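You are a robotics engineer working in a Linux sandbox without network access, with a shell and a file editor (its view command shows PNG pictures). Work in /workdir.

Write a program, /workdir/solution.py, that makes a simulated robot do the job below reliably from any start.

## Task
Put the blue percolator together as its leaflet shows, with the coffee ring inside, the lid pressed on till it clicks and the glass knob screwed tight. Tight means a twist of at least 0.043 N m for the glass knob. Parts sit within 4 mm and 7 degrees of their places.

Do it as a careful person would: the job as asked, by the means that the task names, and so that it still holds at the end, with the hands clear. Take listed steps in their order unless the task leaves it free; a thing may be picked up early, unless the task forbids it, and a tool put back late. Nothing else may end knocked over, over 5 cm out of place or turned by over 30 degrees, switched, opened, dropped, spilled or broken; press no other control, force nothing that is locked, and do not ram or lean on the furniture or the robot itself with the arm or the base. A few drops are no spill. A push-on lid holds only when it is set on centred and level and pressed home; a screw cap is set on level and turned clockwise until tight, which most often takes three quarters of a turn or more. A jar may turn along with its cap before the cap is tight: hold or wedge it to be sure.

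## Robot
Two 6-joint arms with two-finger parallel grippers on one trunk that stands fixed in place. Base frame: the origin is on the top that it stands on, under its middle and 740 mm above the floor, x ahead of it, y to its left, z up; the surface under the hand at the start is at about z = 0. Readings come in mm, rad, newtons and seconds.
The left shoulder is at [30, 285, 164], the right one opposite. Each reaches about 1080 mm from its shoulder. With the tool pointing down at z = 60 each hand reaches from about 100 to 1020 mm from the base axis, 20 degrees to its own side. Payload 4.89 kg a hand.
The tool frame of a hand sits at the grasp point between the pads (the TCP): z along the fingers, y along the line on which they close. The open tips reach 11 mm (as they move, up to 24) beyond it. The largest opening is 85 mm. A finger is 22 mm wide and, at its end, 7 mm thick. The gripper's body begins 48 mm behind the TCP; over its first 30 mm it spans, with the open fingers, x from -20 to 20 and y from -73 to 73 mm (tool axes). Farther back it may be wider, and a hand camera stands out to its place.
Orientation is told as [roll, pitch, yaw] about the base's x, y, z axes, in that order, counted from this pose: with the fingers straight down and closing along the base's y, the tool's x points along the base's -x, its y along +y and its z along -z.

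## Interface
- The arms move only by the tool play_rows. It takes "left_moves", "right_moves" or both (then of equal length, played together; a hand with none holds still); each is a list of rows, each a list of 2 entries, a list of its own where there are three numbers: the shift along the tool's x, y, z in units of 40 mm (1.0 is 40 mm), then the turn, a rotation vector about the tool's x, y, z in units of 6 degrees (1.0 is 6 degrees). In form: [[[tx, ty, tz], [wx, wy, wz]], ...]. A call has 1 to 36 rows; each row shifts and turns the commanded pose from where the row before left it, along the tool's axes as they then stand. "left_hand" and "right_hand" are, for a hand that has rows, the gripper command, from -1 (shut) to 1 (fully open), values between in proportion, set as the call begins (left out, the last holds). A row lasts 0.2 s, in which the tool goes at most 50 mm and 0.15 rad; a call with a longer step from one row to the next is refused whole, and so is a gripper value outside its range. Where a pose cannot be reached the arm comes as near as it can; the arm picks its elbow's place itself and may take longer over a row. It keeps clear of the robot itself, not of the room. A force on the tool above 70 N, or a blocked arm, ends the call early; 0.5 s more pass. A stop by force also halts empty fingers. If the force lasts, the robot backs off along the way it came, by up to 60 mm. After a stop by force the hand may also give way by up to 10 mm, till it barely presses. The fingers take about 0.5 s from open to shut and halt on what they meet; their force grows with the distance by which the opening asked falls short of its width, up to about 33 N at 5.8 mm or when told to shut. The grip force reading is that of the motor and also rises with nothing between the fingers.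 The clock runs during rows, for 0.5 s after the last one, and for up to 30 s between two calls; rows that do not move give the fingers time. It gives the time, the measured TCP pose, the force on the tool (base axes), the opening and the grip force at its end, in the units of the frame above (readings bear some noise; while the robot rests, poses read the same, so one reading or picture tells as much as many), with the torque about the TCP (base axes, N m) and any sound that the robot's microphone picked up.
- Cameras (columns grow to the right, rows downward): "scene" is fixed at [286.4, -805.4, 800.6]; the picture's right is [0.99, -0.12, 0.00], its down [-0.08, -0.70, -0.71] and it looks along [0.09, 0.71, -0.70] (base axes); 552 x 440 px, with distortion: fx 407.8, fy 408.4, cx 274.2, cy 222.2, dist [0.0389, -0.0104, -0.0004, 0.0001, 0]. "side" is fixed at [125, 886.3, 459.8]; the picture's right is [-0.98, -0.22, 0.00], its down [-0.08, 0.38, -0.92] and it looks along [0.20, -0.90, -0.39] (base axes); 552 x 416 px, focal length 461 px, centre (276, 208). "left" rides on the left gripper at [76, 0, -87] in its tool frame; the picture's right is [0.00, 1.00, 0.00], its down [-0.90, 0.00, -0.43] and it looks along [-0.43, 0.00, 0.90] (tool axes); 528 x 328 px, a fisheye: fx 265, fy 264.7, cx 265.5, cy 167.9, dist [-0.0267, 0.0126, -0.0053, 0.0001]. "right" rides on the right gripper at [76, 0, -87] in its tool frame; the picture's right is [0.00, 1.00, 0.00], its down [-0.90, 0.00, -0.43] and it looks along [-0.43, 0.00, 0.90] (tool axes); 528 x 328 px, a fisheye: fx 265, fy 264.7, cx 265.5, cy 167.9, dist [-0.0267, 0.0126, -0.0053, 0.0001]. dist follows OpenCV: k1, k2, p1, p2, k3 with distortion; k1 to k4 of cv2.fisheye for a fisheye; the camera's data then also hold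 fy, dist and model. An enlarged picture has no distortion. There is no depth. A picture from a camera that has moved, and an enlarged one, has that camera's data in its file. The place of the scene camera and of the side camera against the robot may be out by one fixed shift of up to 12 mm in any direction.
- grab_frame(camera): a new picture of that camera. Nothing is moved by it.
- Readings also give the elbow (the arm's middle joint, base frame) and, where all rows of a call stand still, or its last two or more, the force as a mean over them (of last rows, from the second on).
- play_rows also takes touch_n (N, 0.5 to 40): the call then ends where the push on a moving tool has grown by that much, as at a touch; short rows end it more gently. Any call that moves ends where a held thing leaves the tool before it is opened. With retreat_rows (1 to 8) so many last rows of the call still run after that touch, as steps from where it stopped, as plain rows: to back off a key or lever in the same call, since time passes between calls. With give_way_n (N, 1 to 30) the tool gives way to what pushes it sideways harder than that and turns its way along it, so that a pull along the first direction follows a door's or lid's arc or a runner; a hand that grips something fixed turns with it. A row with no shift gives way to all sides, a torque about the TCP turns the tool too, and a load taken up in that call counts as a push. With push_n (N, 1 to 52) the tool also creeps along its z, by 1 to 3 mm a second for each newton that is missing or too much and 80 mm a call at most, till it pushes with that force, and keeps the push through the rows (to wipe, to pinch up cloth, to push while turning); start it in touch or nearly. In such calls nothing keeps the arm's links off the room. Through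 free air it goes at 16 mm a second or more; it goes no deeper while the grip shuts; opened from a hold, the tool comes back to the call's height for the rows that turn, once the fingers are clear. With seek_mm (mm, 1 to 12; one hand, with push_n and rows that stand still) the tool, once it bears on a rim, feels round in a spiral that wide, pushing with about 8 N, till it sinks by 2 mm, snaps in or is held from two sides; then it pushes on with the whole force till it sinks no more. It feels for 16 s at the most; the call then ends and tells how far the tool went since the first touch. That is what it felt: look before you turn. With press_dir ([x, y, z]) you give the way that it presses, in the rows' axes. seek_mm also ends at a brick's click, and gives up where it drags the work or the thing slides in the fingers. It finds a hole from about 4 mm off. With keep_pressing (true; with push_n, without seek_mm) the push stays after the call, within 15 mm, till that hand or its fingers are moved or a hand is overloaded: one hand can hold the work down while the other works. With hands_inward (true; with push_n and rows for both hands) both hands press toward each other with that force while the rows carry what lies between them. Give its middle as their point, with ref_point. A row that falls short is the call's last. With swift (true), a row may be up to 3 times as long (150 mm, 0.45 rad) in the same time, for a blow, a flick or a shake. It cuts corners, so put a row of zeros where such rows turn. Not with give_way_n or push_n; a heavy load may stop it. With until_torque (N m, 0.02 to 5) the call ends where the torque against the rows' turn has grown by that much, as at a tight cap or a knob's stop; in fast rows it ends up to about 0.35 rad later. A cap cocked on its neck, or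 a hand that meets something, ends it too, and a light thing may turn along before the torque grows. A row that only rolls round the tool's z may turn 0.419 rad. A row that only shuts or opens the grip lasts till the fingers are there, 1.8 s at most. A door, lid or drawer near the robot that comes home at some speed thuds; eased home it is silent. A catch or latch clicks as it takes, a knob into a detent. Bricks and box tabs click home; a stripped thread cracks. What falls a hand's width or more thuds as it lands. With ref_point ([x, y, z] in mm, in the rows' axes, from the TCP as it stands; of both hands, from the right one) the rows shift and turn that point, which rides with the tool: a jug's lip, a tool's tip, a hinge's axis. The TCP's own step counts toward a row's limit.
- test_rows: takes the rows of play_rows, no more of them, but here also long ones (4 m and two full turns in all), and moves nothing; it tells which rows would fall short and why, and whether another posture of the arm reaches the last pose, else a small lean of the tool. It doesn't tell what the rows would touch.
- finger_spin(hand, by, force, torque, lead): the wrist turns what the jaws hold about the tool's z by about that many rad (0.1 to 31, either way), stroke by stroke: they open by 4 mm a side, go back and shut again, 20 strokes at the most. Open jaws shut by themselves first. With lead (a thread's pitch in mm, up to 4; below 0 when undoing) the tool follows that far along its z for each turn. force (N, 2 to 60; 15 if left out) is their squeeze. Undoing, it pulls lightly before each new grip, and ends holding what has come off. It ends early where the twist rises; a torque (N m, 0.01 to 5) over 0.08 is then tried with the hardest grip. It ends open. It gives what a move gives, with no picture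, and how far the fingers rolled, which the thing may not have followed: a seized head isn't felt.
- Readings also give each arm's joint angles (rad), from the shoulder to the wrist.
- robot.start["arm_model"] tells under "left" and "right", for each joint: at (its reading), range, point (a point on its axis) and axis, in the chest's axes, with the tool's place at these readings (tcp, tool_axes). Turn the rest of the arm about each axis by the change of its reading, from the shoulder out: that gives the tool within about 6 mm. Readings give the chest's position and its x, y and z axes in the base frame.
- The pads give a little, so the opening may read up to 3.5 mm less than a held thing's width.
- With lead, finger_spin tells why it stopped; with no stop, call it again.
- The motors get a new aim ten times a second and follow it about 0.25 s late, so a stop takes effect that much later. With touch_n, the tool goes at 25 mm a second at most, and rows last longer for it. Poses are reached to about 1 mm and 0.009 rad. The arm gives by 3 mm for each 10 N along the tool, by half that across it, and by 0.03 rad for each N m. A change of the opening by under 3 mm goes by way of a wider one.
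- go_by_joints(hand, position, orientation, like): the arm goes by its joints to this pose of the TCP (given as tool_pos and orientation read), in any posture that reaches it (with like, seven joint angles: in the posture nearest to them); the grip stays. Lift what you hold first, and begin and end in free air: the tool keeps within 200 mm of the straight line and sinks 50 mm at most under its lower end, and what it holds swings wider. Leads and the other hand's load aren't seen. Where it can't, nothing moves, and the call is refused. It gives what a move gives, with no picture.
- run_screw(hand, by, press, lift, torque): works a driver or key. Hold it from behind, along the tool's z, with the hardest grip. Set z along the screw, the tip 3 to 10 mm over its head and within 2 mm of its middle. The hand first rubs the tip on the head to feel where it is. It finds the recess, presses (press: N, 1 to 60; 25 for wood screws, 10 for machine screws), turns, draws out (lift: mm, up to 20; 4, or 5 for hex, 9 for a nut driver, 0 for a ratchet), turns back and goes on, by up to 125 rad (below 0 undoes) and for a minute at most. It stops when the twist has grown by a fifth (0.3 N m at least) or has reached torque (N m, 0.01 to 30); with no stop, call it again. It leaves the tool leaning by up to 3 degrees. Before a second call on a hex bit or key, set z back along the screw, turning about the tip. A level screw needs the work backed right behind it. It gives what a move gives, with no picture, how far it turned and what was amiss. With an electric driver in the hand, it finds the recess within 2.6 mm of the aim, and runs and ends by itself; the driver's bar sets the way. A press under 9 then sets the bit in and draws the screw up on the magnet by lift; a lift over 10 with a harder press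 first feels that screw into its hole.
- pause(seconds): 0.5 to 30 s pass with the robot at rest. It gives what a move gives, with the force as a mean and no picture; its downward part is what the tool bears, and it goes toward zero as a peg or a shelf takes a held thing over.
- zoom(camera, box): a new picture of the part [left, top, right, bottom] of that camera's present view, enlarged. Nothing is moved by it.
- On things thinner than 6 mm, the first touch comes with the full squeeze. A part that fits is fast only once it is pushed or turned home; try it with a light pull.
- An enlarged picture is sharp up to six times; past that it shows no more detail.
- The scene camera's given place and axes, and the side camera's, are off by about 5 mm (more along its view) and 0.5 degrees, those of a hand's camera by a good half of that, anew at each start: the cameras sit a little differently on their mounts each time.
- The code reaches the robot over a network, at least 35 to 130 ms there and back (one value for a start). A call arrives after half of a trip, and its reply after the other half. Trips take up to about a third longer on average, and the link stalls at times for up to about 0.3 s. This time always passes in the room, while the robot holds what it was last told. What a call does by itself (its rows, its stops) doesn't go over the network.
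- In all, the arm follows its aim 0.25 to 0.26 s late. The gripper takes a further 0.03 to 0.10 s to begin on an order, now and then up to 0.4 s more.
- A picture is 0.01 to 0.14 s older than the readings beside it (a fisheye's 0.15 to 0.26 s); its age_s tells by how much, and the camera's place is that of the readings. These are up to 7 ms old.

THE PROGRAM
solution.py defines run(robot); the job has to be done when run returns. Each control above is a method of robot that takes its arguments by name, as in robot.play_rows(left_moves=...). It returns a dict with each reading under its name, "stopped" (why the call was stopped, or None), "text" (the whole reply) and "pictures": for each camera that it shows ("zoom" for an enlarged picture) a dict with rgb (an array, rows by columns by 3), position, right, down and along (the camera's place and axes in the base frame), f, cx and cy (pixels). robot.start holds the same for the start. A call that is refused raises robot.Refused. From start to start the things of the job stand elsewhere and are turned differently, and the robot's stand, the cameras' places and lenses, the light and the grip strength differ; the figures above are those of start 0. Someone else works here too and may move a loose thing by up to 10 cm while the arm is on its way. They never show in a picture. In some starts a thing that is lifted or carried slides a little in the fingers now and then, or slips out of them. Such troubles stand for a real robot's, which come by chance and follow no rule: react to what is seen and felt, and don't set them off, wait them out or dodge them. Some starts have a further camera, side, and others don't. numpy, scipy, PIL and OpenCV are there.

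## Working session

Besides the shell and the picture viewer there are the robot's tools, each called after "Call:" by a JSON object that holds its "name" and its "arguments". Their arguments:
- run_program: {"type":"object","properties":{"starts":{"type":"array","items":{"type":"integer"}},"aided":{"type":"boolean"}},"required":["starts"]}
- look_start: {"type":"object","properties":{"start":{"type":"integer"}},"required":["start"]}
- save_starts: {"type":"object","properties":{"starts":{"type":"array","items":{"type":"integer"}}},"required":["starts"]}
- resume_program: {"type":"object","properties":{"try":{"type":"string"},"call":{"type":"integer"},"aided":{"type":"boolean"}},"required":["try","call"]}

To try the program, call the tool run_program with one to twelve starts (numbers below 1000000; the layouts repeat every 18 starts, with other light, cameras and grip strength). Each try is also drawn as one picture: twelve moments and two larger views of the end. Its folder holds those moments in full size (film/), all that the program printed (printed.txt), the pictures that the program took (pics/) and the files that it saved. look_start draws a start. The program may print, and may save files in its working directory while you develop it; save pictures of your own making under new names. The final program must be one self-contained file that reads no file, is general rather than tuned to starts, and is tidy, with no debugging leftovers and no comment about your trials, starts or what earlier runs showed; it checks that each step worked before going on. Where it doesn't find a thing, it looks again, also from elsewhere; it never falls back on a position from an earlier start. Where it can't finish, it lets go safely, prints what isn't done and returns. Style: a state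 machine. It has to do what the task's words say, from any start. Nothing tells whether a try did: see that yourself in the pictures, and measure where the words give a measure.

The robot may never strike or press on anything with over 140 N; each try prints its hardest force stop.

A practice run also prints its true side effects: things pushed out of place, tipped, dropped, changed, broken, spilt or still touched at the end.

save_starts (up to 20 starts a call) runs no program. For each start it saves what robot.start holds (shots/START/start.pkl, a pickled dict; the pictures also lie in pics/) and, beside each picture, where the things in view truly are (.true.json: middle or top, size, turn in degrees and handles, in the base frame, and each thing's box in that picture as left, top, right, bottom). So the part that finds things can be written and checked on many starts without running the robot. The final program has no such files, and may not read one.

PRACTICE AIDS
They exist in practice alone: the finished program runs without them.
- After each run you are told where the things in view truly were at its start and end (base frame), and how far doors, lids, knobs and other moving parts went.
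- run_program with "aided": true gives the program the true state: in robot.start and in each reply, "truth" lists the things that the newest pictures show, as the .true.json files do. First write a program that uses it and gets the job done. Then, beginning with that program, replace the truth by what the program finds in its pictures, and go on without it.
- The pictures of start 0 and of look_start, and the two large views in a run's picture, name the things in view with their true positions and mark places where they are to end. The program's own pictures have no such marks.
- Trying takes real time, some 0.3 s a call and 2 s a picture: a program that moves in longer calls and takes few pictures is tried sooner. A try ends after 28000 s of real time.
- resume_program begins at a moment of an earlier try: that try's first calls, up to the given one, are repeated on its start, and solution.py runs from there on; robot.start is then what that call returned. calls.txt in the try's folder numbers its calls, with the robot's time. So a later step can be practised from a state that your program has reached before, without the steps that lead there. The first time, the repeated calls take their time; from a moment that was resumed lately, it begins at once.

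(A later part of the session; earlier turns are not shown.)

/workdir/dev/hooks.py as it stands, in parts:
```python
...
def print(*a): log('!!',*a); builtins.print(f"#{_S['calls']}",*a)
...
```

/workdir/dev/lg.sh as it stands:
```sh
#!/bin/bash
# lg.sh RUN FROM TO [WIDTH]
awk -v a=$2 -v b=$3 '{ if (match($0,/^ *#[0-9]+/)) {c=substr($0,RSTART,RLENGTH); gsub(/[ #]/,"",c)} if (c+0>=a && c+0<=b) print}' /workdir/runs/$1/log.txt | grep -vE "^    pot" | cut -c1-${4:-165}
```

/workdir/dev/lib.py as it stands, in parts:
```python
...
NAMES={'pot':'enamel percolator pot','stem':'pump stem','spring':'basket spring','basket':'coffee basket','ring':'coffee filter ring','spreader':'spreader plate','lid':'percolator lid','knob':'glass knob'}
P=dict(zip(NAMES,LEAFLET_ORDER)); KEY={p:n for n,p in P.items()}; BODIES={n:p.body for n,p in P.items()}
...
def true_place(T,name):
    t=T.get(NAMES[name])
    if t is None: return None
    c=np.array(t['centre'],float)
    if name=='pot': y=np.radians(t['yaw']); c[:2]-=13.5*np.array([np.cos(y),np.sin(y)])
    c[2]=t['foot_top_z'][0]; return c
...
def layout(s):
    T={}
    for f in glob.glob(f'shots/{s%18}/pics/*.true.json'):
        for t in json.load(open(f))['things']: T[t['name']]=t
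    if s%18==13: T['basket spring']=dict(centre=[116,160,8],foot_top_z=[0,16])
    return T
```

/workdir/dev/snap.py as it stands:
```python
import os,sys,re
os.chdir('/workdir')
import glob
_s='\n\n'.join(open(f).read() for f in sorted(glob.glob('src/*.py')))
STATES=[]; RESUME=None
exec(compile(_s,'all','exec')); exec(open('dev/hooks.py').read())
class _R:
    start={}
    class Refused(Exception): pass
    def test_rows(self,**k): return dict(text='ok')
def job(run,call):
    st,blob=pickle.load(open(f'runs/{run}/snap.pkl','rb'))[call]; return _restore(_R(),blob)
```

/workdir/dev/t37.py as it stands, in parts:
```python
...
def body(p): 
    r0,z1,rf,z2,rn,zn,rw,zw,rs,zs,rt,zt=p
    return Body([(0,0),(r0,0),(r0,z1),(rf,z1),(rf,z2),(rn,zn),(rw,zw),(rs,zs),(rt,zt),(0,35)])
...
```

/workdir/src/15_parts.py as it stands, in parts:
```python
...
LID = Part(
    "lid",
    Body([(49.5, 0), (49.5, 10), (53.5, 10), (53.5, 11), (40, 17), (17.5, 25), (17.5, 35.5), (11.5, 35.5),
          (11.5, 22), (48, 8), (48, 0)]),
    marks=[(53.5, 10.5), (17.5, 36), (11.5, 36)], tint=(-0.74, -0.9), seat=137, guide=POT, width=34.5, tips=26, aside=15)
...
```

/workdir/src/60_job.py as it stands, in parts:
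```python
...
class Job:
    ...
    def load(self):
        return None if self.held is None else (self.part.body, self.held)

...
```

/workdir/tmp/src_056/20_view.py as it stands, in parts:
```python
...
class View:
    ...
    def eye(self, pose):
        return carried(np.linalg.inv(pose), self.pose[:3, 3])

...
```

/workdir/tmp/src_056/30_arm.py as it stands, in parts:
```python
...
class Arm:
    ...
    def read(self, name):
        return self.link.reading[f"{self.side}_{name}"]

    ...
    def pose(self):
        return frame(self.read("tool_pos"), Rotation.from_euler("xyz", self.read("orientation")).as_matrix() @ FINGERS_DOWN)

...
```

Call:
{"name": "run_program", "arguments": {"starts": [125,126,127,128,129,130,131,132,134,135], "aided": true}}

```text
start 125: the program ran to its end; ended at 839 s after 490 calls; force stops 0; side effects: none; picture: runs/059_start125/film.png
truly, at the start (base frame, mm): enamel percolator pot middle [281.0, 29.0, 73.0], turned 84.0 degrees; pump stem middle [122.0, 61.0, 80.0], turned -63.0 degrees; basket spring middle [248.0, 207.0, 8.0], turned -19.0 degrees; coffee basket middle [229.0, 365.0, 23.0], turned -71.0 degrees; coffee filter ring middle [342.0, 186.0, 13.0], turned 88.0 degrees; spreader plate middle [159.0, -265.0, 9.0], turned 65.0 degrees; percolator lid middle [326.0, -240.0, 18.0], turned 67.0 degrees; glass knob middle [157.0, -58.0, 18.0], turned -152.0 degrees; percolator leaflet middle [579.0, 88.0, 133.0], turned -92.0 degrees
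truly, at the end (base frame, mm): enamel percolator pot middle [282.0, 29.0, 73.0], turned 84.0 degrees; pump stem middle [280.0, 15.0, 84.0], turned -49.0 degrees; coffee basket middle [279.0, 15.0, 107.0], turned -97.0 degrees; coffee filter ring middle [280.0, 14.0, 101.0], turned -22.0 degrees; spreader plate middle [279.0, 15.0, 139.0], turned 21.0 degrees; percolator lid middle [280.0, 15.0, 155.0], turned 81.0 degrees; glass knob middle [280.0, 15.0, 184.0], turned -137.0 degrees; percolator leaflet middle [579.0, 88.0, 133.0], turned -92.0 degrees; short log middle [258.0, -800.0, 10.0], turned -91.0 degrees; short log middle [202.0, -800.0, 10.0], turned -89.0 degrees; long log middle [258.0, -950.0, 10.0], turned -91.0 degrees; long log middle [202.0, -950.0, 10.0], turned -89.0 degrees; short log middle [146.0, -800.0, 10.0], turned -92.0 degrees
#107 basket, approach: it isn't where it was
#142 plan coffee ring 101 -13 left 40
#154 coffee ring, grasp: it could only be taken from the side
#161 placed coffee ring
#199 coffee ring, grasp: it could only be taken from the side
#229 plan spreader plate 114 -16 right 30
#277 placed spreader plate
#329 plan lid 126 1 left 10
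#347 placed lid
sounds snap calls 490 pics 97 real 1345

start 126: the program ran to its end; ended at 795 s after 440 calls; force stops 0; side effects: none; picture: runs/059_start126/film.png
truly, at the start (base frame, mm): enamel percolator pot middle [411.0, -202.0, 73.0], turned -178.0 degrees; pump stem middle [212.0, 64.0, 80.0], turned 154.0 degrees; basket spring middle [320.0, 429.0, 8.0], turned 142.0 degrees; coffee basket middle [353.0, -59.0, 23.0], turned -22.0 degrees; coffee filter ring middle [403.0, 212.0, 13.0], turned -110.0 degrees; spreader plate middle [216.0, -85.0, 9.0], turned 114.0 degrees; percolator lid middle [353.0, -435.0, 18.0], turned -64.0 degrees; glass knob middle [117.0, -252.0, 18.0], turned -83.0 degrees; percolator leaflet middle [633.0, 45.0, 133.0], turned -92.0 degrees
truly, at the end (base frame, mm): enamel percolator pot middle [415.0, -197.0, 73.0], turned 177.0 degrees; pump stem middle [430.0, -196.0, 84.0], turned -167.0 degrees; basket spring middle [429.0, -195.0, 77.0], turned 176.0 degrees; coffee basket middle [430.0, -196.0, 107.0], turned 18.0 degrees; coffee filter ring middle [430.0, -197.0, 101.0], turned 100.0 degrees; spreader plate middle [430.0, -196.0, 139.0], turned 139.0 degrees; percolator lid middle [429.0, -197.0, 155.0], turned -137.0 degrees; glass knob middle [429.0, -197.0, 184.0], turned -54.0 degrees; short log middle [308.0, -850.0, 10.0], turned -91.0 degrees; percolator leaflet middle [633.0, 45.0, 133.0], turned -92.0 degrees; short log middle [252.0, -850.0, 10.0], turned -89.0 degrees; short log middle [196.0, -850.0, 10.0], turned -92.0 degrees; long log middle [308.0, -1000.0, 10.0], turned -91.0 degrees; long log middle [252.0, -1000.0, 10.0], turned -89.0 degrees; short log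 middle [140.0, -850.0, 10.0], turned -88.0 degrees
#134 plan coffee ring 103 -22 right 30
#178 placed coffee ring
#235 plan spreader plate 115 -2 left 40
#250 no way
#269 plan lid 129 14 right 0
#289 placed lid
sounds snap calls 440 pics 81 real 1259

start 127: the program ran to its end; ended at 820 s after 478 calls; force stops 1, the hardest at 74 N; side effects: none; picture: runs/059_start127/film.png
truly, at the start (base frame, mm): enamel percolator pot middle [376.0, 129.0, 73.0], turned 113.0 degrees; pump stem middle [250.0, 395.0, 80.0], turned -64.0 degrees; basket spring middle [188.0, 131.0, 8.0], turned 122.0 degrees; coffee basket middle [493.0, 464.0, 23.0], turned 51.0 degrees; coffee filter ring middle [147.0, 244.0, 13.0], turned 51.0 degrees; spreader plate middle [143.0, -244.0, 9.0], turned -98.0 degrees; percolator lid middle [414.0, -300.0, 18.0], turned -23.0 degrees; glass knob middle [325.0, -66.0, 18.0], turned 165.0 degrees; percolator leaflet middle [640.0, 120.0, 133.0], turned -93.0 degrees
truly, at the end (base frame, mm): enamel percolator pot middle [376.0, 126.0, 73.0], turned 109.0 degrees; pump stem middle [381.0, 112.0, 84.0], turned -128.0 degrees; coffee basket middle [381.0, 111.0, 107.0], turned 3.0 degrees; coffee filter ring middle [381.0, 110.0, 101.0], turned 72.0 degrees; spreader plate middle [381.0, 111.0, 139.0], turned 66.0 degrees; percolator lid middle [381.0, 112.0, 155.0], turned 67.0 degrees; glass knob middle [381.0, 112.0, 184.0], turned 177.0 degrees; percolator leaflet middle [628.0, -13.0, 133.0], turned -89.0 degrees; red knob middle [355.0, 860.0, 14.0], turned -40.0 degrees; red knob middle [270.0, 860.0, 14.0], turned -155.0 degrees; burner cap middle [440.0, 860.0, 8.0], turned -90.0 degrees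; small grate middle [440.0, 990.0, 21.0], turned -88.0 degrees; small grate middle [270.0, 990.0, 21.0], turned -92.0 degrees
#138 plan coffee ring 109 -8 left 40
#151 coffee ring, grasp: it could only be taken from the side
#158 placed coffee ring
#197 coffee ring, grasp: it could only be taken from the side
#236 plan spreader plate 113 21 right 30
#282 placed spreader plate
#340 plan lid 130 -18 left 0
#344 lid, choose: the arm fell short
#347 lid, choose: stopped in row 7 (left hand): the force on the tool passed its limit at 74 N (the readings are from after the stop); the commanded pose is now the measured one
#355 no plan
#357 lid, choose: the arm fell short
sounds snap calls 478 pics 91 real 1232

start 128: the program ran to its end; ended at 742 s after 451 calls; force stops 0; side effects: none; picture: runs/059_start128/film.png
truly, at the start (base frame, mm): enamel percolator pot middle [271.0, -50.0, 73.0], turned 162.0 degrees; pump stem middle [247.0, 361.0, 80.0], turned -48.0 degrees; basket spring middle [201.0, 181.0, 8.0], turned -125.0 degrees; coffee basket middle [387.0, 326.0, 23.0], turned 77.0 degrees; coffee filter ring middle [382.0, 151.0, 13.0], turned 12.0 degrees; spreader plate middle [228.0, -311.0, 9.0], turned 111.0 degrees; percolator lid middle [323.0, -491.0, 18.0], turned 167.0 degrees; glass knob middle [431.0, -86.0, 18.0], turned -20.0 degrees; percolator leaflet middle [630.0, 30.0, 133.0], turned -94.0 degrees
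truly, at the end (base frame, mm): enamel percolator pot middle [274.0, -50.0, 73.0], turned 158.0 degrees; pump stem middle [286.0, -57.0, 84.0], turned -132.0 degrees; basket spring middle [285.0, -57.0, 77.0], turned -157.0 degrees; coffee basket middle [286.0, -58.0, 107.0], turned 13.0 degrees; coffee filter ring middle [284.0, -58.0, 101.0], turned 133.0 degrees; spreader plate middle [287.0, -57.0, 139.0], turned 153.0 degrees; percolator lid middle [287.0, -56.0, 155.0], turned 144.0 degrees; glass knob middle [287.0, -56.0, 184.0], turned -8.0 degrees; small grate middle [440.0, 890.0, 21.0], turned -88.0 degrees; small grate middle [270.0, 890.0, 21.0], turned -92.0 degrees; red knob middle [355.0, 760.0, 14.0], turned -40.0 degrees; red knob middle [270.0, 760.0, 14.0], turned -155.0 degrees; burner cap middle [440.0, 760.0, 8.0], turned -90.0 degrees; percolator leaflet middle [630.0, 30.0, 133.0], turned -94.0 degrees
#141 plan coffee ring 108 -20 right 30
#181 placed coffee ring
#271 plan lid 119 159 right 0
#292 placed lid
sounds snap calls 451 pics 81 real 1177

start 129: the program ran to its end; ended at 800 s after 496 calls; force stops 0; side effects: none; picture: runs/059_start129/film.png
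truly, at the start (base frame, mm): enamel percolator pot middle [257.0, -40.0, 73.0], turned -88.0 degrees; pump stem middle [474.0, 356.0, 80.0], turned -22.0 degrees; basket spring middle [244.0, 89.0, 8.0], turned -62.0 degrees; coffee basket middle [422.0, 170.0, 23.0], turned -31.0 degrees; coffee filter ring middle [72.0, 216.0, 13.0], turned 100.0 degrees; spreader plate middle [410.0, -277.0, 9.0], turned -107.0 degrees; percolator lid middle [194.0, -249.0, 18.0], turned -90.0 degrees; glass knob middle [360.0, -134.0, 18.0], turned -79.0 degrees; percolator leaflet middle [640.0, -18.0, 133.0], turned -89.0 degrees
truly, at the end (base frame, mm): enamel percolator pot middle [260.0, -41.0, 73.0], turned -93.0 degrees; pump stem middle [261.0, -28.0, 84.0], turned -86.0 degrees; coffee basket middle [261.0, -28.0, 107.0], turned -70.0 degrees; coffee filter ring middle [262.0, -29.0, 101.0], turned 118.0 degrees; spreader plate middle [261.0, -28.0, 139.0], turned -117.0 degrees; percolator lid middle [261.0, -28.0, 155.0], turned 160.0 degrees; glass knob middle [261.0, -28.0, 184.0], turned -68.0 degrees; small grate middle [440.0, 890.0, 21.0], turned -88.0 degrees; small grate middle [270.0, 890.0, 21.0], turned -92.0 degrees; red knob middle [355.0, 760.0, 14.0], turned -40.0 degrees; burner cap middle [440.0, 760.0, 8.0], turned -90.0 degrees; red knob middle [270.0, 760.0, 14.0], turned -155.0 degrees; percolator leaflet middle [640.0, -18.0, 133.0], turned -89.0 degrees
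#145 plan coffee ring 106 9 right 40
#186 coffee ring, grasp: it could only be taken from the side
#193 placed coffee ring
#243 plan spreader plate 111 11 right 30
#267 placed spreader plate
#329 plan lid 119 0 right -10
#352 placed lid
sounds snap calls 496 pics 89 real 1265

start 130: the program ran to its end; ended at 656 s after 385 calls; force stops 0; side effects: none; picture: runs/059_start130/film.png
truly, at the start (base frame, mm): enamel percolator pot middle [169.0, -66.0, 73.0], turned -13.0 degrees; pump stem middle [224.0, 128.0, 80.0], turned -48.0 degrees; basket spring middle [394.0, 253.0, 8.0], turned -121.0 degrees; coffee basket middle [252.0, 303.0, 23.0], turned 28.0 degrees; coffee filter ring middle [343.0, 79.0, 13.0], turned -128.0 degrees; spreader plate middle [199.0, -273.0, 9.0], turned -6.0 degrees; percolator lid middle [336.0, -298.0, 18.0], turned -79.0 degrees; glass knob middle [320.0, -107.0, 18.0], turned 57.0 degrees; percolator leaflet middle [599.0, -25.0, 133.0], turned -90.0 degrees
truly, at the end (base frame, mm): enamel percolator pot middle [171.0, -66.0, 73.0], turned -14.0 degrees; pump stem middle [157.0, -63.0, 84.0], turned -51.0 degrees; coffee basket middle [158.0, -63.0, 108.0], turned -51.0 degrees; coffee filter ring middle [159.0, -62.0, 101.0], turned -74.0 degrees; spreader plate middle [320.0, -62.0, 27.0], turned 36.0 degrees; percolator lid middle [336.0, -298.0, 18.0], turned -79.0 degrees; glass knob middle [313.0, -109.0, 18.0], turned 63.0 degrees; small grate middle [390.0, 890.0, 21.0], turned -88.0 degrees; burner cap middle [390.0, 760.0, 8.0], turned -90.0 degrees; red knob middle [305.0, 760.0, 14.0], turned -40.0 degrees; small grate middle [220.0, 890.0, 21.0], turned -92.0 degrees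; red knob middle [220.0, 760.0, 14.0], turned -155.0 degrees
#143 plan coffee ring 108 18 left 30
#162 placed coffee ring
#247 plan spreader plate 114 11 right 30
#287 placed spreader plate
#384 Not done: spreader plate, lid, glass knob. The spreader plate: it isn't to be found where a hand can take it.
sounds  calls 385 pics 99 real 1009

start 131: the program ran to its end; ended at 474 s after 282 calls; force stops 0; side effects: none; picture: runs/059_start131/film.png
truly, at the start (base frame, mm): enamel percolator pot middle [300.0, -12.0, 73.0], turned -94.0 degrees; pump stem middle [131.0, 80.0, 80.0], turned 89.0 degrees; basket spring middle [159.0, -14.0, 8.0], turned 40.0 degrees; coffee basket middle [422.0, 218.0, 23.0], turned -43.0 degrees; coffee filter ring middle [231.0, 250.0, 13.0], turned -44.0 degrees; spreader plate middle [435.0, 0.0, 9.0], turned 97.0 degrees; percolator lid middle [340.0, -202.0, 18.0], turned 114.0 degrees; glass knob middle [158.0, -145.0, 18.0], turned -158.0 degrees; percolator leaflet middle [599.0, 25.0, 133.0], turned -90.0 degrees
truly, at the end (base frame, mm): enamel percolator pot middle [300.0, -12.0, 73.0], turned -94.0 degrees; pump stem middle [301.0, 4.0, 84.0], turned 103.0 degrees; basket spring middle [300.0, 4.0, 77.0], turned 48.0 degrees; coffee basket middle [301.0, 4.0, 108.0], turned -70.0 degrees; coffee filter ring middle [308.0, -114.0, 13.0], turned -90.0 degrees; spreader plate middle [435.0, 0.0, 9.0], turned 97.0 degrees; percolator lid middle [342.0, -204.0, 18.0], turned 115.0 degrees; glass knob middle [158.0, -145.0, 18.0], turned -158.0 degrees; short log middle [258.0, -800.0, 10.0], turned -91.0 degrees; short log middle [202.0, -800.0, 10.0], turned -89.0 degrees; long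 log middle [258.0, -950.0, 10.0], turned -91.0 degrees; long log middle [202.0, -950.0, 10.0], turned -89.0 degrees; short log middle [146.0, -800.0, 10.0], turned -92.0 degrees
#136 plan coffee ring 101 6 left 40
#154 coffee ring, grasp: it could only be taken from the side
#161 placed coffee ring
#279 Not done: coffee ring, spreader plate, lid, glass knob. The coffee ring: it isn't to be found where a hand can take it.
sounds  calls 282 pics 68 real 673

start 132: the program ran to its end; ended at 883 s after 525 calls; force stops 0; side effects: none; picture: runs/059_start132/film.png
truly, at the start (base frame, mm): enamel percolator pot middle [200.0, -130.0, 73.0], turned 6.0 degrees; pump stem middle [323.0, 170.0, 80.0], turned -87.0 degrees; basket spring middle [195.0, 199.0, 8.0], turned 25.0 degrees; coffee basket middle [450.0, 130.0, 23.0], turned -162.0 degrees; coffee filter ring middle [356.0, 279.0, 13.0], turned -170.0 degrees; spreader plate middle [179.0, 98.0, 9.0], turned 65.0 degrees; percolator lid middle [455.0, -248.0, 18.0], turned -53.0 degrees; glass knob middle [325.0, 38.0, 18.0], turned -65.0 degrees; percolator leaflet middle [649.0, 75.0, 133.0], turned -90.0 degrees
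truly, at the end (base frame, mm): enamel percolator pot middle [199.0, -131.0, 73.0], turned 4.0 degrees; pump stem middle [185.0, -131.0, 84.0], turned -135.0 degrees; coffee basket middle [185.0, -131.0, 107.0], turned 150.0 degrees; coffee filter ring middle [184.0, -132.0, 101.0], turned -137.0 degrees; spreader plate middle [185.0, -131.0, 139.0], turned 94.0 degrees; percolator lid middle [185.0, -132.0, 155.0], turned 6.0 degrees; glass knob middle [185.0, -132.0, 184.0], turned -68.0 degrees; red knob middle [355.0, 860.0, 14.0], turned -40.0 degrees; red knob middle [270.0, 860.0, 14.0], turned -155.0 degrees; burner cap middle [440.0, 860.0, 8.0], turned -90.0 degrees; small grate middle [440.0, 990.0, 21.0], turned -88.0 degrees; small grate middle [270.0, 990.0, 21.0], turned -92.0 degrees
#118 spring, carry: it slipped out of the fingers
#209 plan coffee ring 109 12 left 40
#222 coffee ring, grasp: it could only be taken from the side
#229 placed coffee ring
#282 plan spreader plate 123 -17 right -20
#306 placed spreader plate
#358 plan lid 124 3 right 10
#382 placed lid
sounds thud snap calls 525 pics 97 real 1368

start 134: the program ran to its end; ended at 873 s after 498 calls; force stops 0; side effects: none; picture: runs/059_start134/film.png
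truly, at the start (base frame, mm): enamel percolator pot middle [262.0, 26.0, 73.0], turned -85.0 degrees; pump stem middle [95.0, 177.0, 80.0], turned 66.0 degrees; basket spring middle [424.0, 221.0, 8.0], turned -157.0 degrees; coffee basket middle [410.0, 123.0, 23.0], turned 90.0 degrees; coffee filter ring middle [266.0, 299.0, 13.0], turned 114.0 degrees; spreader plate middle [263.0, -298.0, 9.0], turned 114.0 degrees; percolator lid middle [425.0, -341.0, 18.0], turned -51.0 degrees; glass knob middle [335.0, -475.0, 18.0], turned -164.0 degrees; percolator leaflet middle [648.0, -11.0, 133.0], turned -90.0 degrees
truly, at the end (base frame, mm): enamel percolator pot middle [258.0, 28.0, 73.0], turned -91.0 degrees; pump stem middle [259.0, 43.0, 84.0], turned 60.0 degrees; basket spring middle [259.0, 44.0, 77.0], turned 166.0 degrees; coffee basket middle [259.0, 43.0, 107.0], turned 67.0 degrees; coffee filter ring middle [258.0, 43.0, 101.0], turned 62.0 degrees; spreader plate middle [259.0, 43.0, 139.0], turned 122.0 degrees; percolator lid middle [258.0, 42.0, 155.0], turned -40.0 degrees; glass knob middle [258.0, 42.0, 184.0], turned -75.0 degrees; small grate middle [440.0, 890.0, 21.0], turned -88.0 degrees; small grate middle [270.0, 890.0, 21.0], turned -92.0 degrees; red knob middle [355.0, 760.0, 14.0], turned -40.0 degrees; burner cap middle [440.0, 760.0, 8.0], turned -90.0 degrees; red knob middle [270.0, 760.0, 14.0], turned -155.0 degrees
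#134 plan coffee ring 105 3 left 40
#146 coffee ring, grasp: it could only be taken from the side
#153 placed coffee ring
#181 coffee ring, approach: it isn't where it was
#196 coffee ring, grasp: it could only be taken from the side
#229 plan spreader plate 120 15 right 30
#275 placed spreader plate
#332 plan lid 125 9 right 10
#350 placed lid
sounds snap calls 498 pics 93 real 1318

start 135: the program ran to its end; ended at 877 s after 506 calls; force stops 0; side effects: none; picture: runs/059_start135/film.png
truly, at the start (base frame, mm): enamel percolator pot middle [252.0, -135.0, 73.0], turned 170.0 degrees; pump stem middle [269.0, 63.0, 80.0], turned 34.0 degrees; basket spring middle [188.0, 276.0, 8.0], turned 97.0 degrees; coffee basket middle [420.0, 53.0, 23.0], turned -90.0 degrees; coffee filter ring middle [346.0, 221.0, 13.0], turned -165.0 degrees; spreader plate middle [32.0, -169.0, 9.0], turned 68.0 degrees; percolator lid middle [331.0, -297.0, 18.0], turned -166.0 degrees; glass knob middle [194.0, -428.0, 18.0], turned 7.0 degrees; percolator leaflet middle [584.0, -97.0, 133.0], turned -92.0 degrees
truly, at the end (base frame, mm): enamel percolator pot middle [257.0, -133.0, 73.0], turned 166.0 degrees; pump stem middle [271.0, -137.0, 84.0], turned 15.0 degrees; basket spring middle [270.0, -136.0, 77.0], turned 97.0 degrees; coffee basket middle [270.0, -137.0, 107.0], turned -129.0 degrees; coffee filter ring middle [271.0, -136.0, 101.0], turned 39.0 degrees; spreader plate middle [271.0, -136.0, 139.0], turned 154.0 degrees; percolator lid middle [271.0, -136.0, 155.0], turned -65.0 degrees; glass knob middle [271.0, -136.0, 184.0], turned 78.0 degrees; small grate middle [390.0, 840.0, 21.0], turned -88.0 degrees; percolator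 leaflet middle [584.0, -97.0, 133.0], turned -92.0 degrees; small grate middle [220.0, 840.0, 21.0], turned -92.0 degrees; burner cap middle [390.0, 710.0, 8.0], turned -90.0 degrees; red knob middle [305.0, 710.0, 14.0], turned -40.0 degrees; red knob middle [220.0, 710.0, 14.0], turned -155.0 degrees
#129 plan coffee ring 110 17 left 30
#149 placed coffee ring
#200 plan spreader plate 117 -11 left 10
#223 placed spreader plate
#253 spreader plate, approach: it isn't where it was
#304 spreader plate, insert: it stopped 30 mm from its seat
#340 plan lid 128 -3 right 10
#364 placed lid
sounds snap calls 506 pics 100 real 1408
```

```bash
cd /workdir; dev/lg.sh 059_start127 338 368 260; echo -----130; dev/lg.sh 059_start130 275 330 170 | grep -v -E "^    (lid|glass)" | head -30; echo ----131; dev/lg.sh 059_start131 161 280 170 | grep -v -E "^    (lid|glass|spreader)|fit pot|look_elsewhere|choose"; echo ---135; dev/lg.sh 059_start135 245 318 170 | grep -v OFF
```

```text
#338 t=570 verify spreader plate
   OFF pot [381.3 116.6] 113.0 p stem[0.7, -0.6] spring[1.7, -1.6] basket[0.7, -1.6] e ring[0.7, -2.6]  plate[0.7, -1.6]
   #340 fit spreader plate q=0.76 moved=[-0.2, -0.2, 0.0] tilt=0.0 err=[-0.0, 0.2, 0.0] true tilt 0
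#340 t=572 advance spreader plate
#340 t=572 choose lid
!! plan lid 130 -18 left 0
!! lid, choose: the arm fell short
#344 t=591 recover lid
#345 t=592 choose lid
   #347 p=[516.3, -208.5, 270.8] F=[0.5, 0.1, 1.1] Tz=-0.02 w=85.2 row 7 (left hand): the force on the tool passed its limit at 74 N (the readings are from after the stop); the  
!! lid, choose: stopped in row 7 (left hand): the force on the tool passed its limit at 74 N (the readings are from after the stop); the commanded pose is now the measured one
#347 t=595 recover lid
#348 t=596 choose lid
    left lean 0 roll -0.4
#350 t=600 find lid
   #351 fit lid q=0.11 NO moved=[-5.5, -5.2, 0.0] tilt=0.0 err=[81.5, 116.8, 0.0] true tilt 0
   #353 fit lid q=0.09 NO moved=[-0.9, -5.4, 0.0] tilt=0.0 err=[158.1, -5.4, 0.0] true tilt 0
   #354 fit lid q=0.18 NO moved=[-2.0, -4.6, 0.0] tilt=0.0 err=[97.0, 235.4, 0.0] true tilt 0
   #355 fit lid q=0.11 NO moved=[6.2, 0.3, 0.0] tilt=0.0 err=[49.2, 108.3, 0.0] true tilt 0
#355 t=600 look_elsewhere lid
!! no plan
#355 t=600 choose lid
!! lid, choose: the arm fell short
#357 t=610 recover lid
#358 t=611 choose lid
    right lean 0 roll -0.5
#362 t=620 find lid
   #363 fit lid q=0.01 NO moved=[-1.7, 0.2, 0.0] tilt=0.0 err=[85.3, 122.2, 0.0] true tilt 0
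   #365 fit lid q=0.77 moved=[-0.9, -0.5, 0.0] tilt=0.0 err=[0.1, -0.5, 0.0] true tilt 0
#365 t=620 choose lid
    right lean 0 roll -0.5
#367 t=623 find lid
   #368 fit lid q=0.81 moved=[0.2, -0.1, 0.0] tilt=0.0 err=[0.2, -0.5, 0.0] true tilt 0
#368 t=623 approach lid
-----130
#276 t=497 grasp spreader plate
   #277 p=[207.1, -272.5, 31.4] F=[0.2, -1.4, -0.8] Tz=-0.01 w=45.4 None 
#281 t=504 carry spreader plate
   #284 p=[328.9, -59.8, 49.6] F=[-0.4, 0.2, 2.1] Tz=0.02 w=20.5 row 2 (right hand): TOUCH 
   #285 p=[324.9, -59.0, 49.5] F=[-0.3, 0.4, 0.8] Tz=-0.03 w=20.5 row 3 (right hand): TOUCH 
!! placed spreader plate
#287 t=517 choose spreader plate
#287 t=517 survey spreader plate
    spreader plate [552.  70.] [[334.0, -42.0], [400.0, -104.0], [199.0, -273.0]] true [320. -62.  -9.] tilt 26 
#309 t=546 choose spreader plate
#309 t=546 look_elsewhere spreader plate
#309 t=546 choose spreader plate
    right lean 0 roll 0.4
#313 t=558 find spreader plate
   #314 fit spreader plate q=0.22 NO moved=[-10.7, -11.4, 0.0] tilt=0.0 err=[3.3, 8.6, 9.0] true tilt 26
   #316 fit spreader plate q=0.02 NO moved=[-1.2, -0.5, 0.0] tilt=0.0 err=[-69.2, 79.5, 9.0] true tilt 26
#316 t=558 look_elsewhere spreader plate
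#316 t=558 choose spreader plate
    right lean 0 roll 0.1
#318 t=562 find spreader plate
   #319 fit spreader plate q=0.01 NO moved=[0.5, 2.7, 0.0] tilt=0.0 err=[80.5, -39.3, 9.0] true tilt 26
   #321 fit spreader plate q=0.10 NO moved=[-4.6, 3.2, 0.0] tilt=0.0 err=[227.4, -44.8, 9.0] true tilt 26
   #322 fit spreader plate q=0.10 NO moved=[-2.6, -2.0, 0.0] tilt=0.0 err=[229.4, -120.0, 9.0] true tilt 26
   #323 fit spreader plate q=0.12 NO moved=[-6.7, 0.0, 0.0] tilt=0.0 err=[241.3, 58.0, 9.0] true tilt 26
#323 t=562 look_elsewhere spreader plate
#323 t=562 choose spreader plate
    right lean 20 roll 0.1
#325 t=567 find spreader plate
   #326 fit spreader plate q=0.00 NO moved=[0.5, 1.6, 0.0] tilt=0.0 err=[-121.0, -209.0, 9.0] true tilt 26
   #328 fit spreader plate q=0.05 NO moved=[2.5, -1.8, 0.0] tilt=0.0 err=[-237.0, -214.4, 9.0] true tilt 26
----131
#161 t=252 survey coffee ring
    coffee ring [ 308. -112.] [[308.0, -112.0], [116.0, -608.0], [222.0, -462.0], [94.0, -666.0], [268.0, -314.0], [170.0, -638.0], [230.0, 250.0]] true [ 308. -114.    0
#183 t=291 calibrate coffee ring
   correction [-0.95 -0.34  4.01] [-0.07 -0.06 -0.29] misfit 0.106
    right lean 20 roll 0.3
#205 t=322 find coffee ring
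   #206 any coffee ring {0: 0.06, 90: 0.27} -> None true [308.0, -114.0, 13.0] 0 -90.0
    right lean 20 roll 0.6
#208 t=328 find coffee ring
   #209 any coffee ring {0: 0, 90: 0.02} -> None true [308.0, -114.0, 13.0] 0 -90.0
    right lean 10 roll -0.1
#211 t=335 find coffee ring
   #212 any coffee ring {0: 0.01, 90: 0.01} -> None true [308.0, -114.0, 13.0] 0 -90.0
    right lean 10 roll 0.1
#214 t=342 find coffee ring
   #215 any coffee ring {0: 0, 90: 0.02} -> None true [308.0, -114.0, 13.0] 0 -90.0
    right lean 10 roll 0.1
#217 t=349 find coffee ring
   #218 any coffee ring {0: 0.05, 90: 0.33} -> None true [308.0, -114.0, 13.0] 0 -90.0
    left lean 10 roll -0.1
#222 t=361 find coffee ring
   #223 any coffee ring {0: 0.01, 90: 0.03} -> None true [308.0, -114.0, 13.0] 0 -90.0
#223 t=361 survey coffee ring
    coffee ring [ 306. -114.] [[306.0, -114.0], [230.0, 250.0]] true [ 308. -114.    0.] tilt 0 
    left lean 10 roll -0.1
#253 t=416 find coffee ring
   #254 any coffee ring {0: 0.01, 90: 0.03} -> None true [308.0, -114.0, 13.0] 0 -90.0
#254 t=416 survey coffee ring
    coffee ring [ 306. -114.] [[306.0, -114.0], [230.0, 250.0]] true [ 308. -114.    0.] tilt 0 
    left lean 10 roll -0.1
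#278 t=467 find coffee ring
   #279 any coffee ring {0: 0.01, 90: 0.02} -> None true [308.0, -114.0, 13.0] 0 -90.0
#279 t=467 survey coffee ring
    coffee ring None [] true [ 308. -114.    0.] tilt 0 
#279 t=467 give_up coffee ring
!! Not done: coffee ring, spreader plate, lid, glass knob. The coffee ring: it isn't to be found where a hand can take it.
#279 t=467 finish coffee ring
---135
#245 t=417 choose spreader plate
    left lean 10 roll 2.7
#249 t=433 find spreader plate
   #250 fit spreader plate q=0.79 moved=[1.2, 1.4, 0.0] tilt=0.0 err=[-0.8, -0.6, 0.0] true tilt 0
#250 t=433 approach spreader plate
   #252 p=[157.2, -90.1, 60.1] F=[-0.1, -0.5, 0.3] Tz=-0.02 w=45.1 None 
   #253 fit spreader plate q=0.06 NO moved=[-0.6, 1.2, 0.0] tilt=0.0 err=[-16.5, -64.3, 0.0] true tilt 0
!! spreader plate, approach: it isn't where it was
#253 t=443 recover spreader plate
#255 t=448 choose spreader plate
#257 t=457 calibrate spreader plate
   #260 fit pot q=0.69 moved=[-0.5, -1.7, -3.0] tilt=0.0 err=[0.2, -0.6, -3.0] true tilt 0
   #263 fit pot q=0.70 moved=[1.7, -0.4, -3.6] tilt=0.0 err=[1.9, -1.0, -3.6] true tilt 0
   #266 fit pot q=0.64 moved=[1.5, 0.0, -3.2] tilt=0.0 err=[3.4, -1.0, -3.2] true tilt 0
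   #269 fit pot q=0.73 moved=[-0.4, 1.4, -3.5] tilt=0.0 err=[3.0, 0.4, -3.5] true tilt 0
   #272 fit pot q=0.69 moved=[-0.8, 0.9, -2.9] tilt=0.0 err=[2.2, 1.3, -2.9] true tilt 0
   #275 fit pot q=0.71 moved=[-1.2, 0.2, -3.8] tilt=0.0 err=[1.0, 1.6, -3.8] true tilt 0
   correction [ 1.96  0.58 -3.01] [-0.09 -0.17 -0.02] misfit 0.102
   #276 fit pot q=0.71 moved=[0.4, -1.1, 0.0] tilt=0.0 err=[1.3, 0.4, 0.0] true tilt 0
#276 t=480 choose spreader plate
    left lean 10 roll 2.7
#280 t=498 find spreader plate
   #281 fit spreader plate q=0.02 NO moved=[-5.6, 5.4, 0.0] tilt=0.0 err=[-21.5, -60.2, 0.0] true tilt 0
   #283 fit spreader plate q=0.75 moved=[-3.4, -3.0, 0.0] tilt=0.0 err=[-1.2, -0.6, 0.0] true tilt 0
#283 t=498 choose spreader plate
    left lean 0 roll 0.2
#285 t=504 find spreader plate
   #286 fit spreader plate q=0.82 moved=[0.5, 0.7, 0.0] tilt=0.0 err=[-0.7, 0.1, 0.0] true tilt 0
#286 t=504 approach spreader plate
   #288 p=[171.2, -28.9, 58.0] F=[0.5, -0.3, 1.1] Tz=-0.01 w=45.2 None 
   #289 fit spreader plate q=0.73 moved=[-0.1, -0.2, 0.0] tilt=0.0 err=[-0.8, -0.1, 0.0] true tilt 0
#291 t=515 grasp spreader plate
   #292 p=[172.3, -28.8, 29.1] F=[-0.6, 0.3, -0.5] Tz=-0.02 w=45.2 None 
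#295 t=521 carry spreader plate
   #298 fit pot q=0.83 moved=[-1.6, -1.1, 0.0] tilt=0.0 err=[-0.3, -0.7, 0.0] true tilt 0
   #298 fit basket q=0.86 moved=[0.8, 0.5, 0.0] tilt=0.0 err=[-1.3, -0.8, 0.0] true tilt 0
#298 t=525 align spreader plate
   #300 fit spreader plate in hand q=0.69 moved=[-0.7, -0.7, 0.0] tilt=0.3 err=[-0.9, -0.8, 0.1] true tilt 0
   #301 fit pot q=0.62 moved=[0.4, 0.0, 0.0] tilt=0.0 err=[0.1, -0.7, 0.0] true tilt 0
#303 t=530 insert spreader plate
   #304 p=[267.9, -140.3, 189.5] F=[1.2, 0.6, 0.0] Tz=-0.04 w=20.4 row 4 (left hand): TOUCH 
!! spreader plate, insert: it stopped 30 mm from its seat
#304 t=532 recover spreader plate
#305 t=533 put_back spreader plate
   #308 p=[173.2, -28.1, 29.0] F=[0.5, 0.6, 1.5] Tz=0.02 w=20.4 row 8 (left hand): TOUCH 
#310 t=545 choose spreader plate
    left lean 0 roll -0.3
#312 t=548 find spreader plate
   #313 fit spreader plate q=0.83 moved=[-0.3, 1.5, 0.0] tilt=0.0 err=[-1.1, -0.6, 0.0] true tilt 0
#313 t=548 approach spreader plate
   #315 p=[172.7, -28.4, 58.8] F=[0.1, 0.2, -0.3] Tz=0.0 w=45.4 None 
   #316 fit spreader plate q=0.73 moved=[0.0, -0.2, 0.0] tilt=0.0 err=[-1.1, -0.8, 0.0] true tilt 0
```

View /workdir/runs/059_start127/film.png

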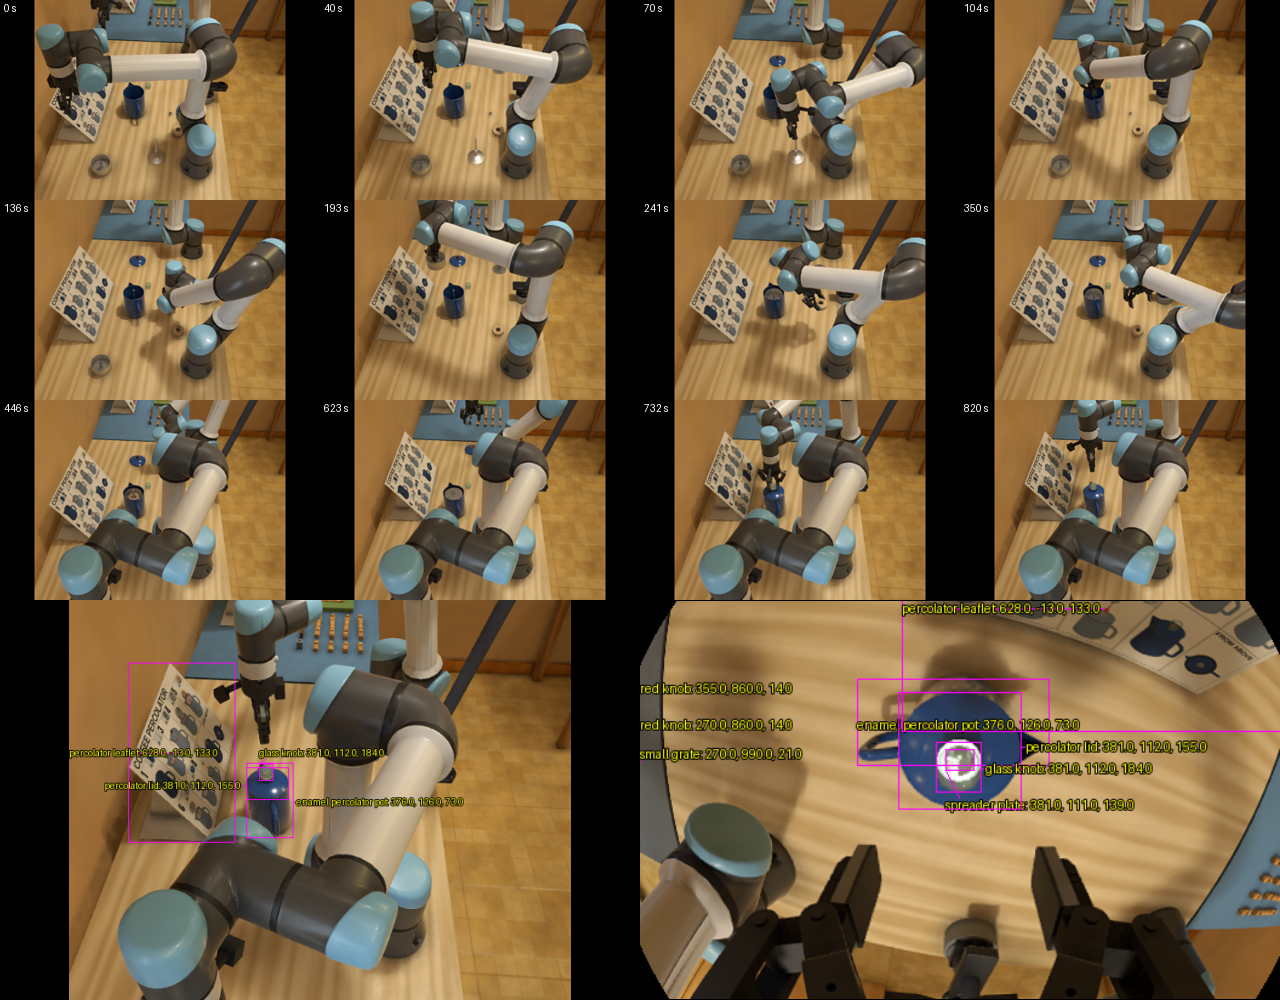

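```bash
cd /workdir && sed -n 340,360p runs/059_start127/calls.txt | tr '\n' ';'; echo; grep -E "^    (lid|glass|spreader|coffee)" runs/059_start127/log.txt | cut -c1-150; cat > dev/t78.py <<'E'
exec(open('dev/snap.py').read())
run='059_start127'
S=pickle.load(open(f'runs/{run}/snap.pkl','rb'))
for c in S:
    if 338<=c<=362:
        j=job(run,c); print(c,S[c][0],'edge',round(j.cell.far_edge),j.arm.side,j.places.get(LID,np.eye(4))[:2,3].round())
        for a in j.cell.arms: print('    ',a.side,a.pose[:3,3].round(),'aim',a.aim[:3,3].round(),np.round(a.read('orientation'),2),np.round(a.read('joint angles'),2),a.read('elbow'))
for c,st,side,op,path,text in pickle.load(open(f'runs/{run}/tests.pkl','rb')):
    if 338<=c<=362: print(c,st,side,[p[:3,3].round().astype(int).tolist() for p in path],text[:200])
E
python dev/t78.py
```

```text
340 572.2 s zoom;341 575.0 s test_rows;342 582.6 s play_rows;343 582.9 s test_rows;344 590.7 s play_rows;345 592.2 s play_rows;346 592.8 s test_rows;347 594.8 s play_rows;348 596.2 s play_rows;349 596.9 s test_rows;350 599.5 s play_rows;351 599.6 s zoom;352 599.9 s grab_frame;353 600.0 s zoom;354 600.3 s zoom;355 600.6 s zoom;356 601.2 s test_rows;357 609.8 s play_rows;358 611.2 s play_rows;359 611.5 s test_rows;360 614.4 s play_rows;
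    coffee ring [148. 242.] 1 true [147. 244.   0.] tilt 0 
    spreader plate [ 144. -246.] 1 true [ 143. -244.    0.] tilt 0 
    lid [ 412. -304.] 1 true [ 414. -300.    0.] tilt 0 
    glass knob [324. -70.] 1 true [325. -66.   0.] tilt 0 
    coffee ring [350. 224.] [[350.0, 224.0], [328.0, 216.0], [147.0, 245.0]] true [352. 224.   0.] tilt 0 
    spreader plate [ 142. -246.] 1 true [ 143. -244.    0.] tilt 0 
    lid [ 412. -304.] 1 true [ 414. -300.    0.] tilt 0 
    glass knob [324. -70.] 1 true [325. -66.   0.] tilt 0 
    spreader plate [296. 192.] [[296.0, 192.0], [282.0, 186.0], [142.0, -245.0]] true [298. 196.   0.] tilt 0 
    lid [ 412. -302.] 1 true [ 414. -300.    0.] tilt 0 
    glass knob [322. -70.] 1 true [325. -66.   0.] tilt 0 
#0 338 verify edge 540 right [ 412. -302.]
#0      left [360. 820. 400.] aim [359. 819. 400.] [ 0.  -0.   1.2] [-1.2  -0.02  0.    1.45  1.44  1.57  0.  ] [65.6, 410.4, 587.7]
#0      right [376. 115. 260.] aim [377. 114. 260.] [-0.   -0.35  0.26] [0.9  0.19 0.   1.69 2.17 1.78 0.61] [103.8, -348.0, 582.3]
#0 340 choose edge 540 right [ 412. -302.]
#0      left [360. 820. 400.] aim [359. 819. 400.] [ 0.  -0.   1.2] [-1.2  -0.02  0.    1.45  1.44  1.57  0.  ] [65.6, 410.4, 587.7]
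#0      right [376. 115. 260.] aim [377. 114. 260.] [-0.   -0.35  0.26] [0.9  0.19 0.   1.69 2.17 1.78 0.61] [103.8, -348.0, 582.3]
#0 344 recover edge 540 left [ 412. -302.]
#0      left [ 598. -101.  272.] aim [ 598. -101.  272.] [ 0.07 -0.01 -0.67] [ 0.61  0.61  0.    0.96  1.59  1.64 -0.06] [256.8, 274.8, 514.4]
#0      right [ 359. -818.  399.] aim [ 359. -819.  400.] [ 0.   0.  -1.2] [-1.2  -0.02  0.    1.46  1.44  1.57  0.  ] [62.9, -409.1, 587.4]
#0 345 choose edge 540 left [ 412. -302.]
#0      left [ 598. -101.  272.] aim [ 598. -101.  272.] [ 0.07 -0.01 -0.67] [ 0.61  0.61  0.    0.96  1.59  1.64 -0.06] [254.4, 279.3, 512.0]
#0      right [ 359. -818.  399.] aim [ 359. -818.  399.] [ 0.   0.  -1.2] [-1.2  -0.02  0.    1.46  1.44  1.57  0.  ] [62.9, -409.1, 587.4]
#0 347 recover edge 540 left [ 412. -302.]
#0      left [ 516. -208.  271.] aim [ 516. -208.  271.] [ 0.09 -0.02 -0.73] [0.8  0.7  0.   0.82 1.53 1.66 0.07] [244.8, 220.8, 490.9]
#0      right [ 360. -818.  398.] aim [ 359. -818.  399.] [ 0.   0.  -1.2] [-1.2  -0.02  0.    1.46  1.44  1.57  0.  ] [62.9, -409.1, 587.4]
#0 348 choose edge 540 left [ 412. -302.]
#0      left [ 517. -208.  271.] aim [ 516. -208.  271.] [ 0.07 -0.02 -0.73] [0.79 0.7  0.   0.83 1.54 1.65 0.06] [247.5, 223.3, 490.3]
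#0      right [ 360. -818.  398.] aim [ 360. -818.  398.] [ 0.   0.  -1.2] [-1.2  -0.02  0.    1.46  1.44  1.57  0.  ] [62.9, -409.1, 587.4]
#0 350 find edge 540 left [ 412. -302.]
#0      left [ 411. -302.  229.] aim [ 412. -302.  225.] [-0.02 -0.01 -1.31] [ 0.95  0.78  0.    0.78  1.56  1.55 -0.37] [229.0, 175.2, 467.5]
#0      right [ 359. -818.  398.] aim [ 360. -818.  398.] [ 0.   0.  -1.2] [-1.2  -0.02  0.    1.46  1.44  1.57  0.  ] [62.9, -409.1, 587.4]
#0 355 choose edge 540 left [ 412. -302.]
#0      left [ 411. -302.  229.] aim [ 412. -302.  225.] [-0.02 -0.01 -1.31] [ 0.95  0.78  0.    0.78  1.56  1.55 -0.37] [229.0, 175.2, 467.5]
#0      right [ 359. -818.  398.] aim [ 360. -818.  398.] [ 0.   0.  -1.2] [-1.2  -0.02  0.    1.46  1.44  1.57  0.  ] [62.9, -409.1, 587.4]
#0 357 recover edge 540 right [ 412. -302.]
#0      left [522. 727. 357.] aim [522. 727. 357.] [0.   0.02 0.78] [-0.83  0.12  0.    1.41  1.52  1.57 -0.05] [96.3, 451.5, 587.2]
#0      right [ 359. -818.  398.] aim [ 360. -818.  398.] [ 0.   0.  -1.2] [-1.2  -0.02  0.    1.46  1.44  1.57  0.  ] [62.9, -409.1, 587.4]
#0 358 choose edge 540 right [ 412. -302.]
#0      left [522. 727. 357.] aim [522. 727. 357.] [0.   0.02 0.78] [-0.83  0.12  0.    1.41  1.52  1.57 -0.05] [96.3, 451.5, 587.2]
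#0      right [ 359. -818.  398.] aim [ 359. -818.  398.] [ 0.   0.  -1.2] [-1.2  -0.02  0.    1.46  1.44  1.57  0.  ] [62.9, -409.1, 587.4]
#0 362 find edge 540 right [ 412. -302.]
#0      left [358. 818. 400.] aim [359. 819. 400.] [-0.   0.   1.2] [-1.2  -0.02  0.    1.45  1.43  1.57 -0.  ] [60.2, 409.4, 588.8]
#0      right [ 412. -303.  224.] aim [ 412. -302.  225.] [-0.    0.   -0.53] [-0.05 -0.31  0.    2.15  1.83  1.57  0.48] [-71.5, -408.4, 569.5]
#0 341 choose right [[377, 114, 260], [490, 11, 276], [572, -116, 293], [618, -256, 311], [625, -401, 329], [595, -540, 347], [532, -663, 366], [441, -763, 385], [359, -819, 400]] every row is in reach
#0 343 choose left [[429, 787, 388], [538, 705, 367], [627, 592, 346], [688, 452, 325], [713, 293, 304], [696, 124, 283], [634, -43, 262], [528, -197, 242], [412, -302, 225], [412, -302, 190], [412, -302, 155], [412, -302, 119], [412, -302, 84], [412, -302, 49]] every row is in reach
#0 346 choose left [[598, -101, 272], [564, -150, 262], [525, -196, 251], [483, -241, 241], [436, -282, 230], [412, -302, 225], [412, -302, 190], [412, -302, 155], [412, -302, 119], [412, -302, 84], [412, -302, 49]] every row is in reach
#0 349 choose left [[516, -208, 271], [501, -226, 263], [485, -243, 255], [467, -260, 248], [450, -275, 240], [431, -289, 232], [412, -302, 225], [412, -302, 225], [412, -302, 190], [412, -302, 155], [412, -302, 119], [412, -302, 84], [412, -302, 49]] every row is in reach
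#0 356 choose left [[501, -225, 237], [616, -76, 258], [687, 90, 279], [713, 260, 300], [696, 422, 321], [642, 566, 342], [557, 685, 362], [452, 773, 383], [359, 819, 400]] every row is in reach
#0 359 choose left [[522, 727, 357], [500, 745, 363], [477, 761, 369], [454, 775, 375], [431, 788, 382], [407, 800, 388], [383, 810, 394], [359, 819, 400], [359, 819, 400]] every row is in reach
#0 361 choose right [[382, -791, 389], [419, -734, 369], [448, -673, 350], [466, -611, 331], [475, -549, 312], [475, -488, 292], [466, -429, 273], [450, -375, 254], [426, -325, 235], [412, -302, 225], [412, -302, 190], [412, -302, 155], [412, -302, 119], [412, -302, 84], [412, -302, 49]] every row is in reach
```

```bash
cd /workdir && cat > dev/t79.py <<'E'
exec(open('dev/lib.py').read())
for s in range(18):
    T=layout(s); L=T['percolator leaflet']
    edge=max(true_place(T,n)[0]+P[n].body.radius for n in NAMES if true_place(T,n) is not None)
    print(s,round(edge),L['centre'],L['yaw'],round(L['centre'][0]-edge),L.get('size') if s==0 else '',L['foot_top_z'] if s==0 else '')
print(L)
E
python dev/t79.py
```

```text
0 485 [633.0, 45.0, 133.0] -92.0 148 [420.0, 193.0, 265.0] [0.0, 265.0]
1 537 [640.0, 120.0, 133.0] -93.0 103  
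2 448 [630.0, 30.0, 133.0] -94.0 182  
3 514 [640.0, -18.0, 133.0] -89.0 126  
4 401 [599.0, -25.0, 133.0] -90.0 198  
5 480 [599.0, 25.0, 133.0] -90.0 119  
6 508 [649.0, 75.0, 133.0] -90.0 140  
7 354 [534.0, -101.0, 133.0] -87.0 180  
8 478 [648.0, -11.0, 133.0] -90.0 170  
9 464 [584.0, -97.0, 133.0] -92.0 120  
10 534 [605.0, 50.0, 133.0] -99.0 72  
11 509 [643.0, 182.0, 133.0] -89.0 134  
12 459 [649.0, -25.0, 133.0] -90.0 190  
13 481 [599.0, 25.0, 133.0] -90.0 118  
14 539 [653.0, -85.0, 133.0] -90.0 114  
15 421 [577.0, 49.0, 133.0] -90.0 156  
16 512 [599.0, -25.0, 133.0] -90.0 87  
17 380 [579.0, 88.0, 133.0] -92.0 200  
{'name': 'percolator leaflet', 'centre': [579.0, 88.0, 133.0], 'size': [420.0, 193.0, 265.0], 'yaw': -92.0, 'tilt': 0, 'foot_top_z': [0.0, 265.0], 'box': [-28, 1, 271, 181]}
```

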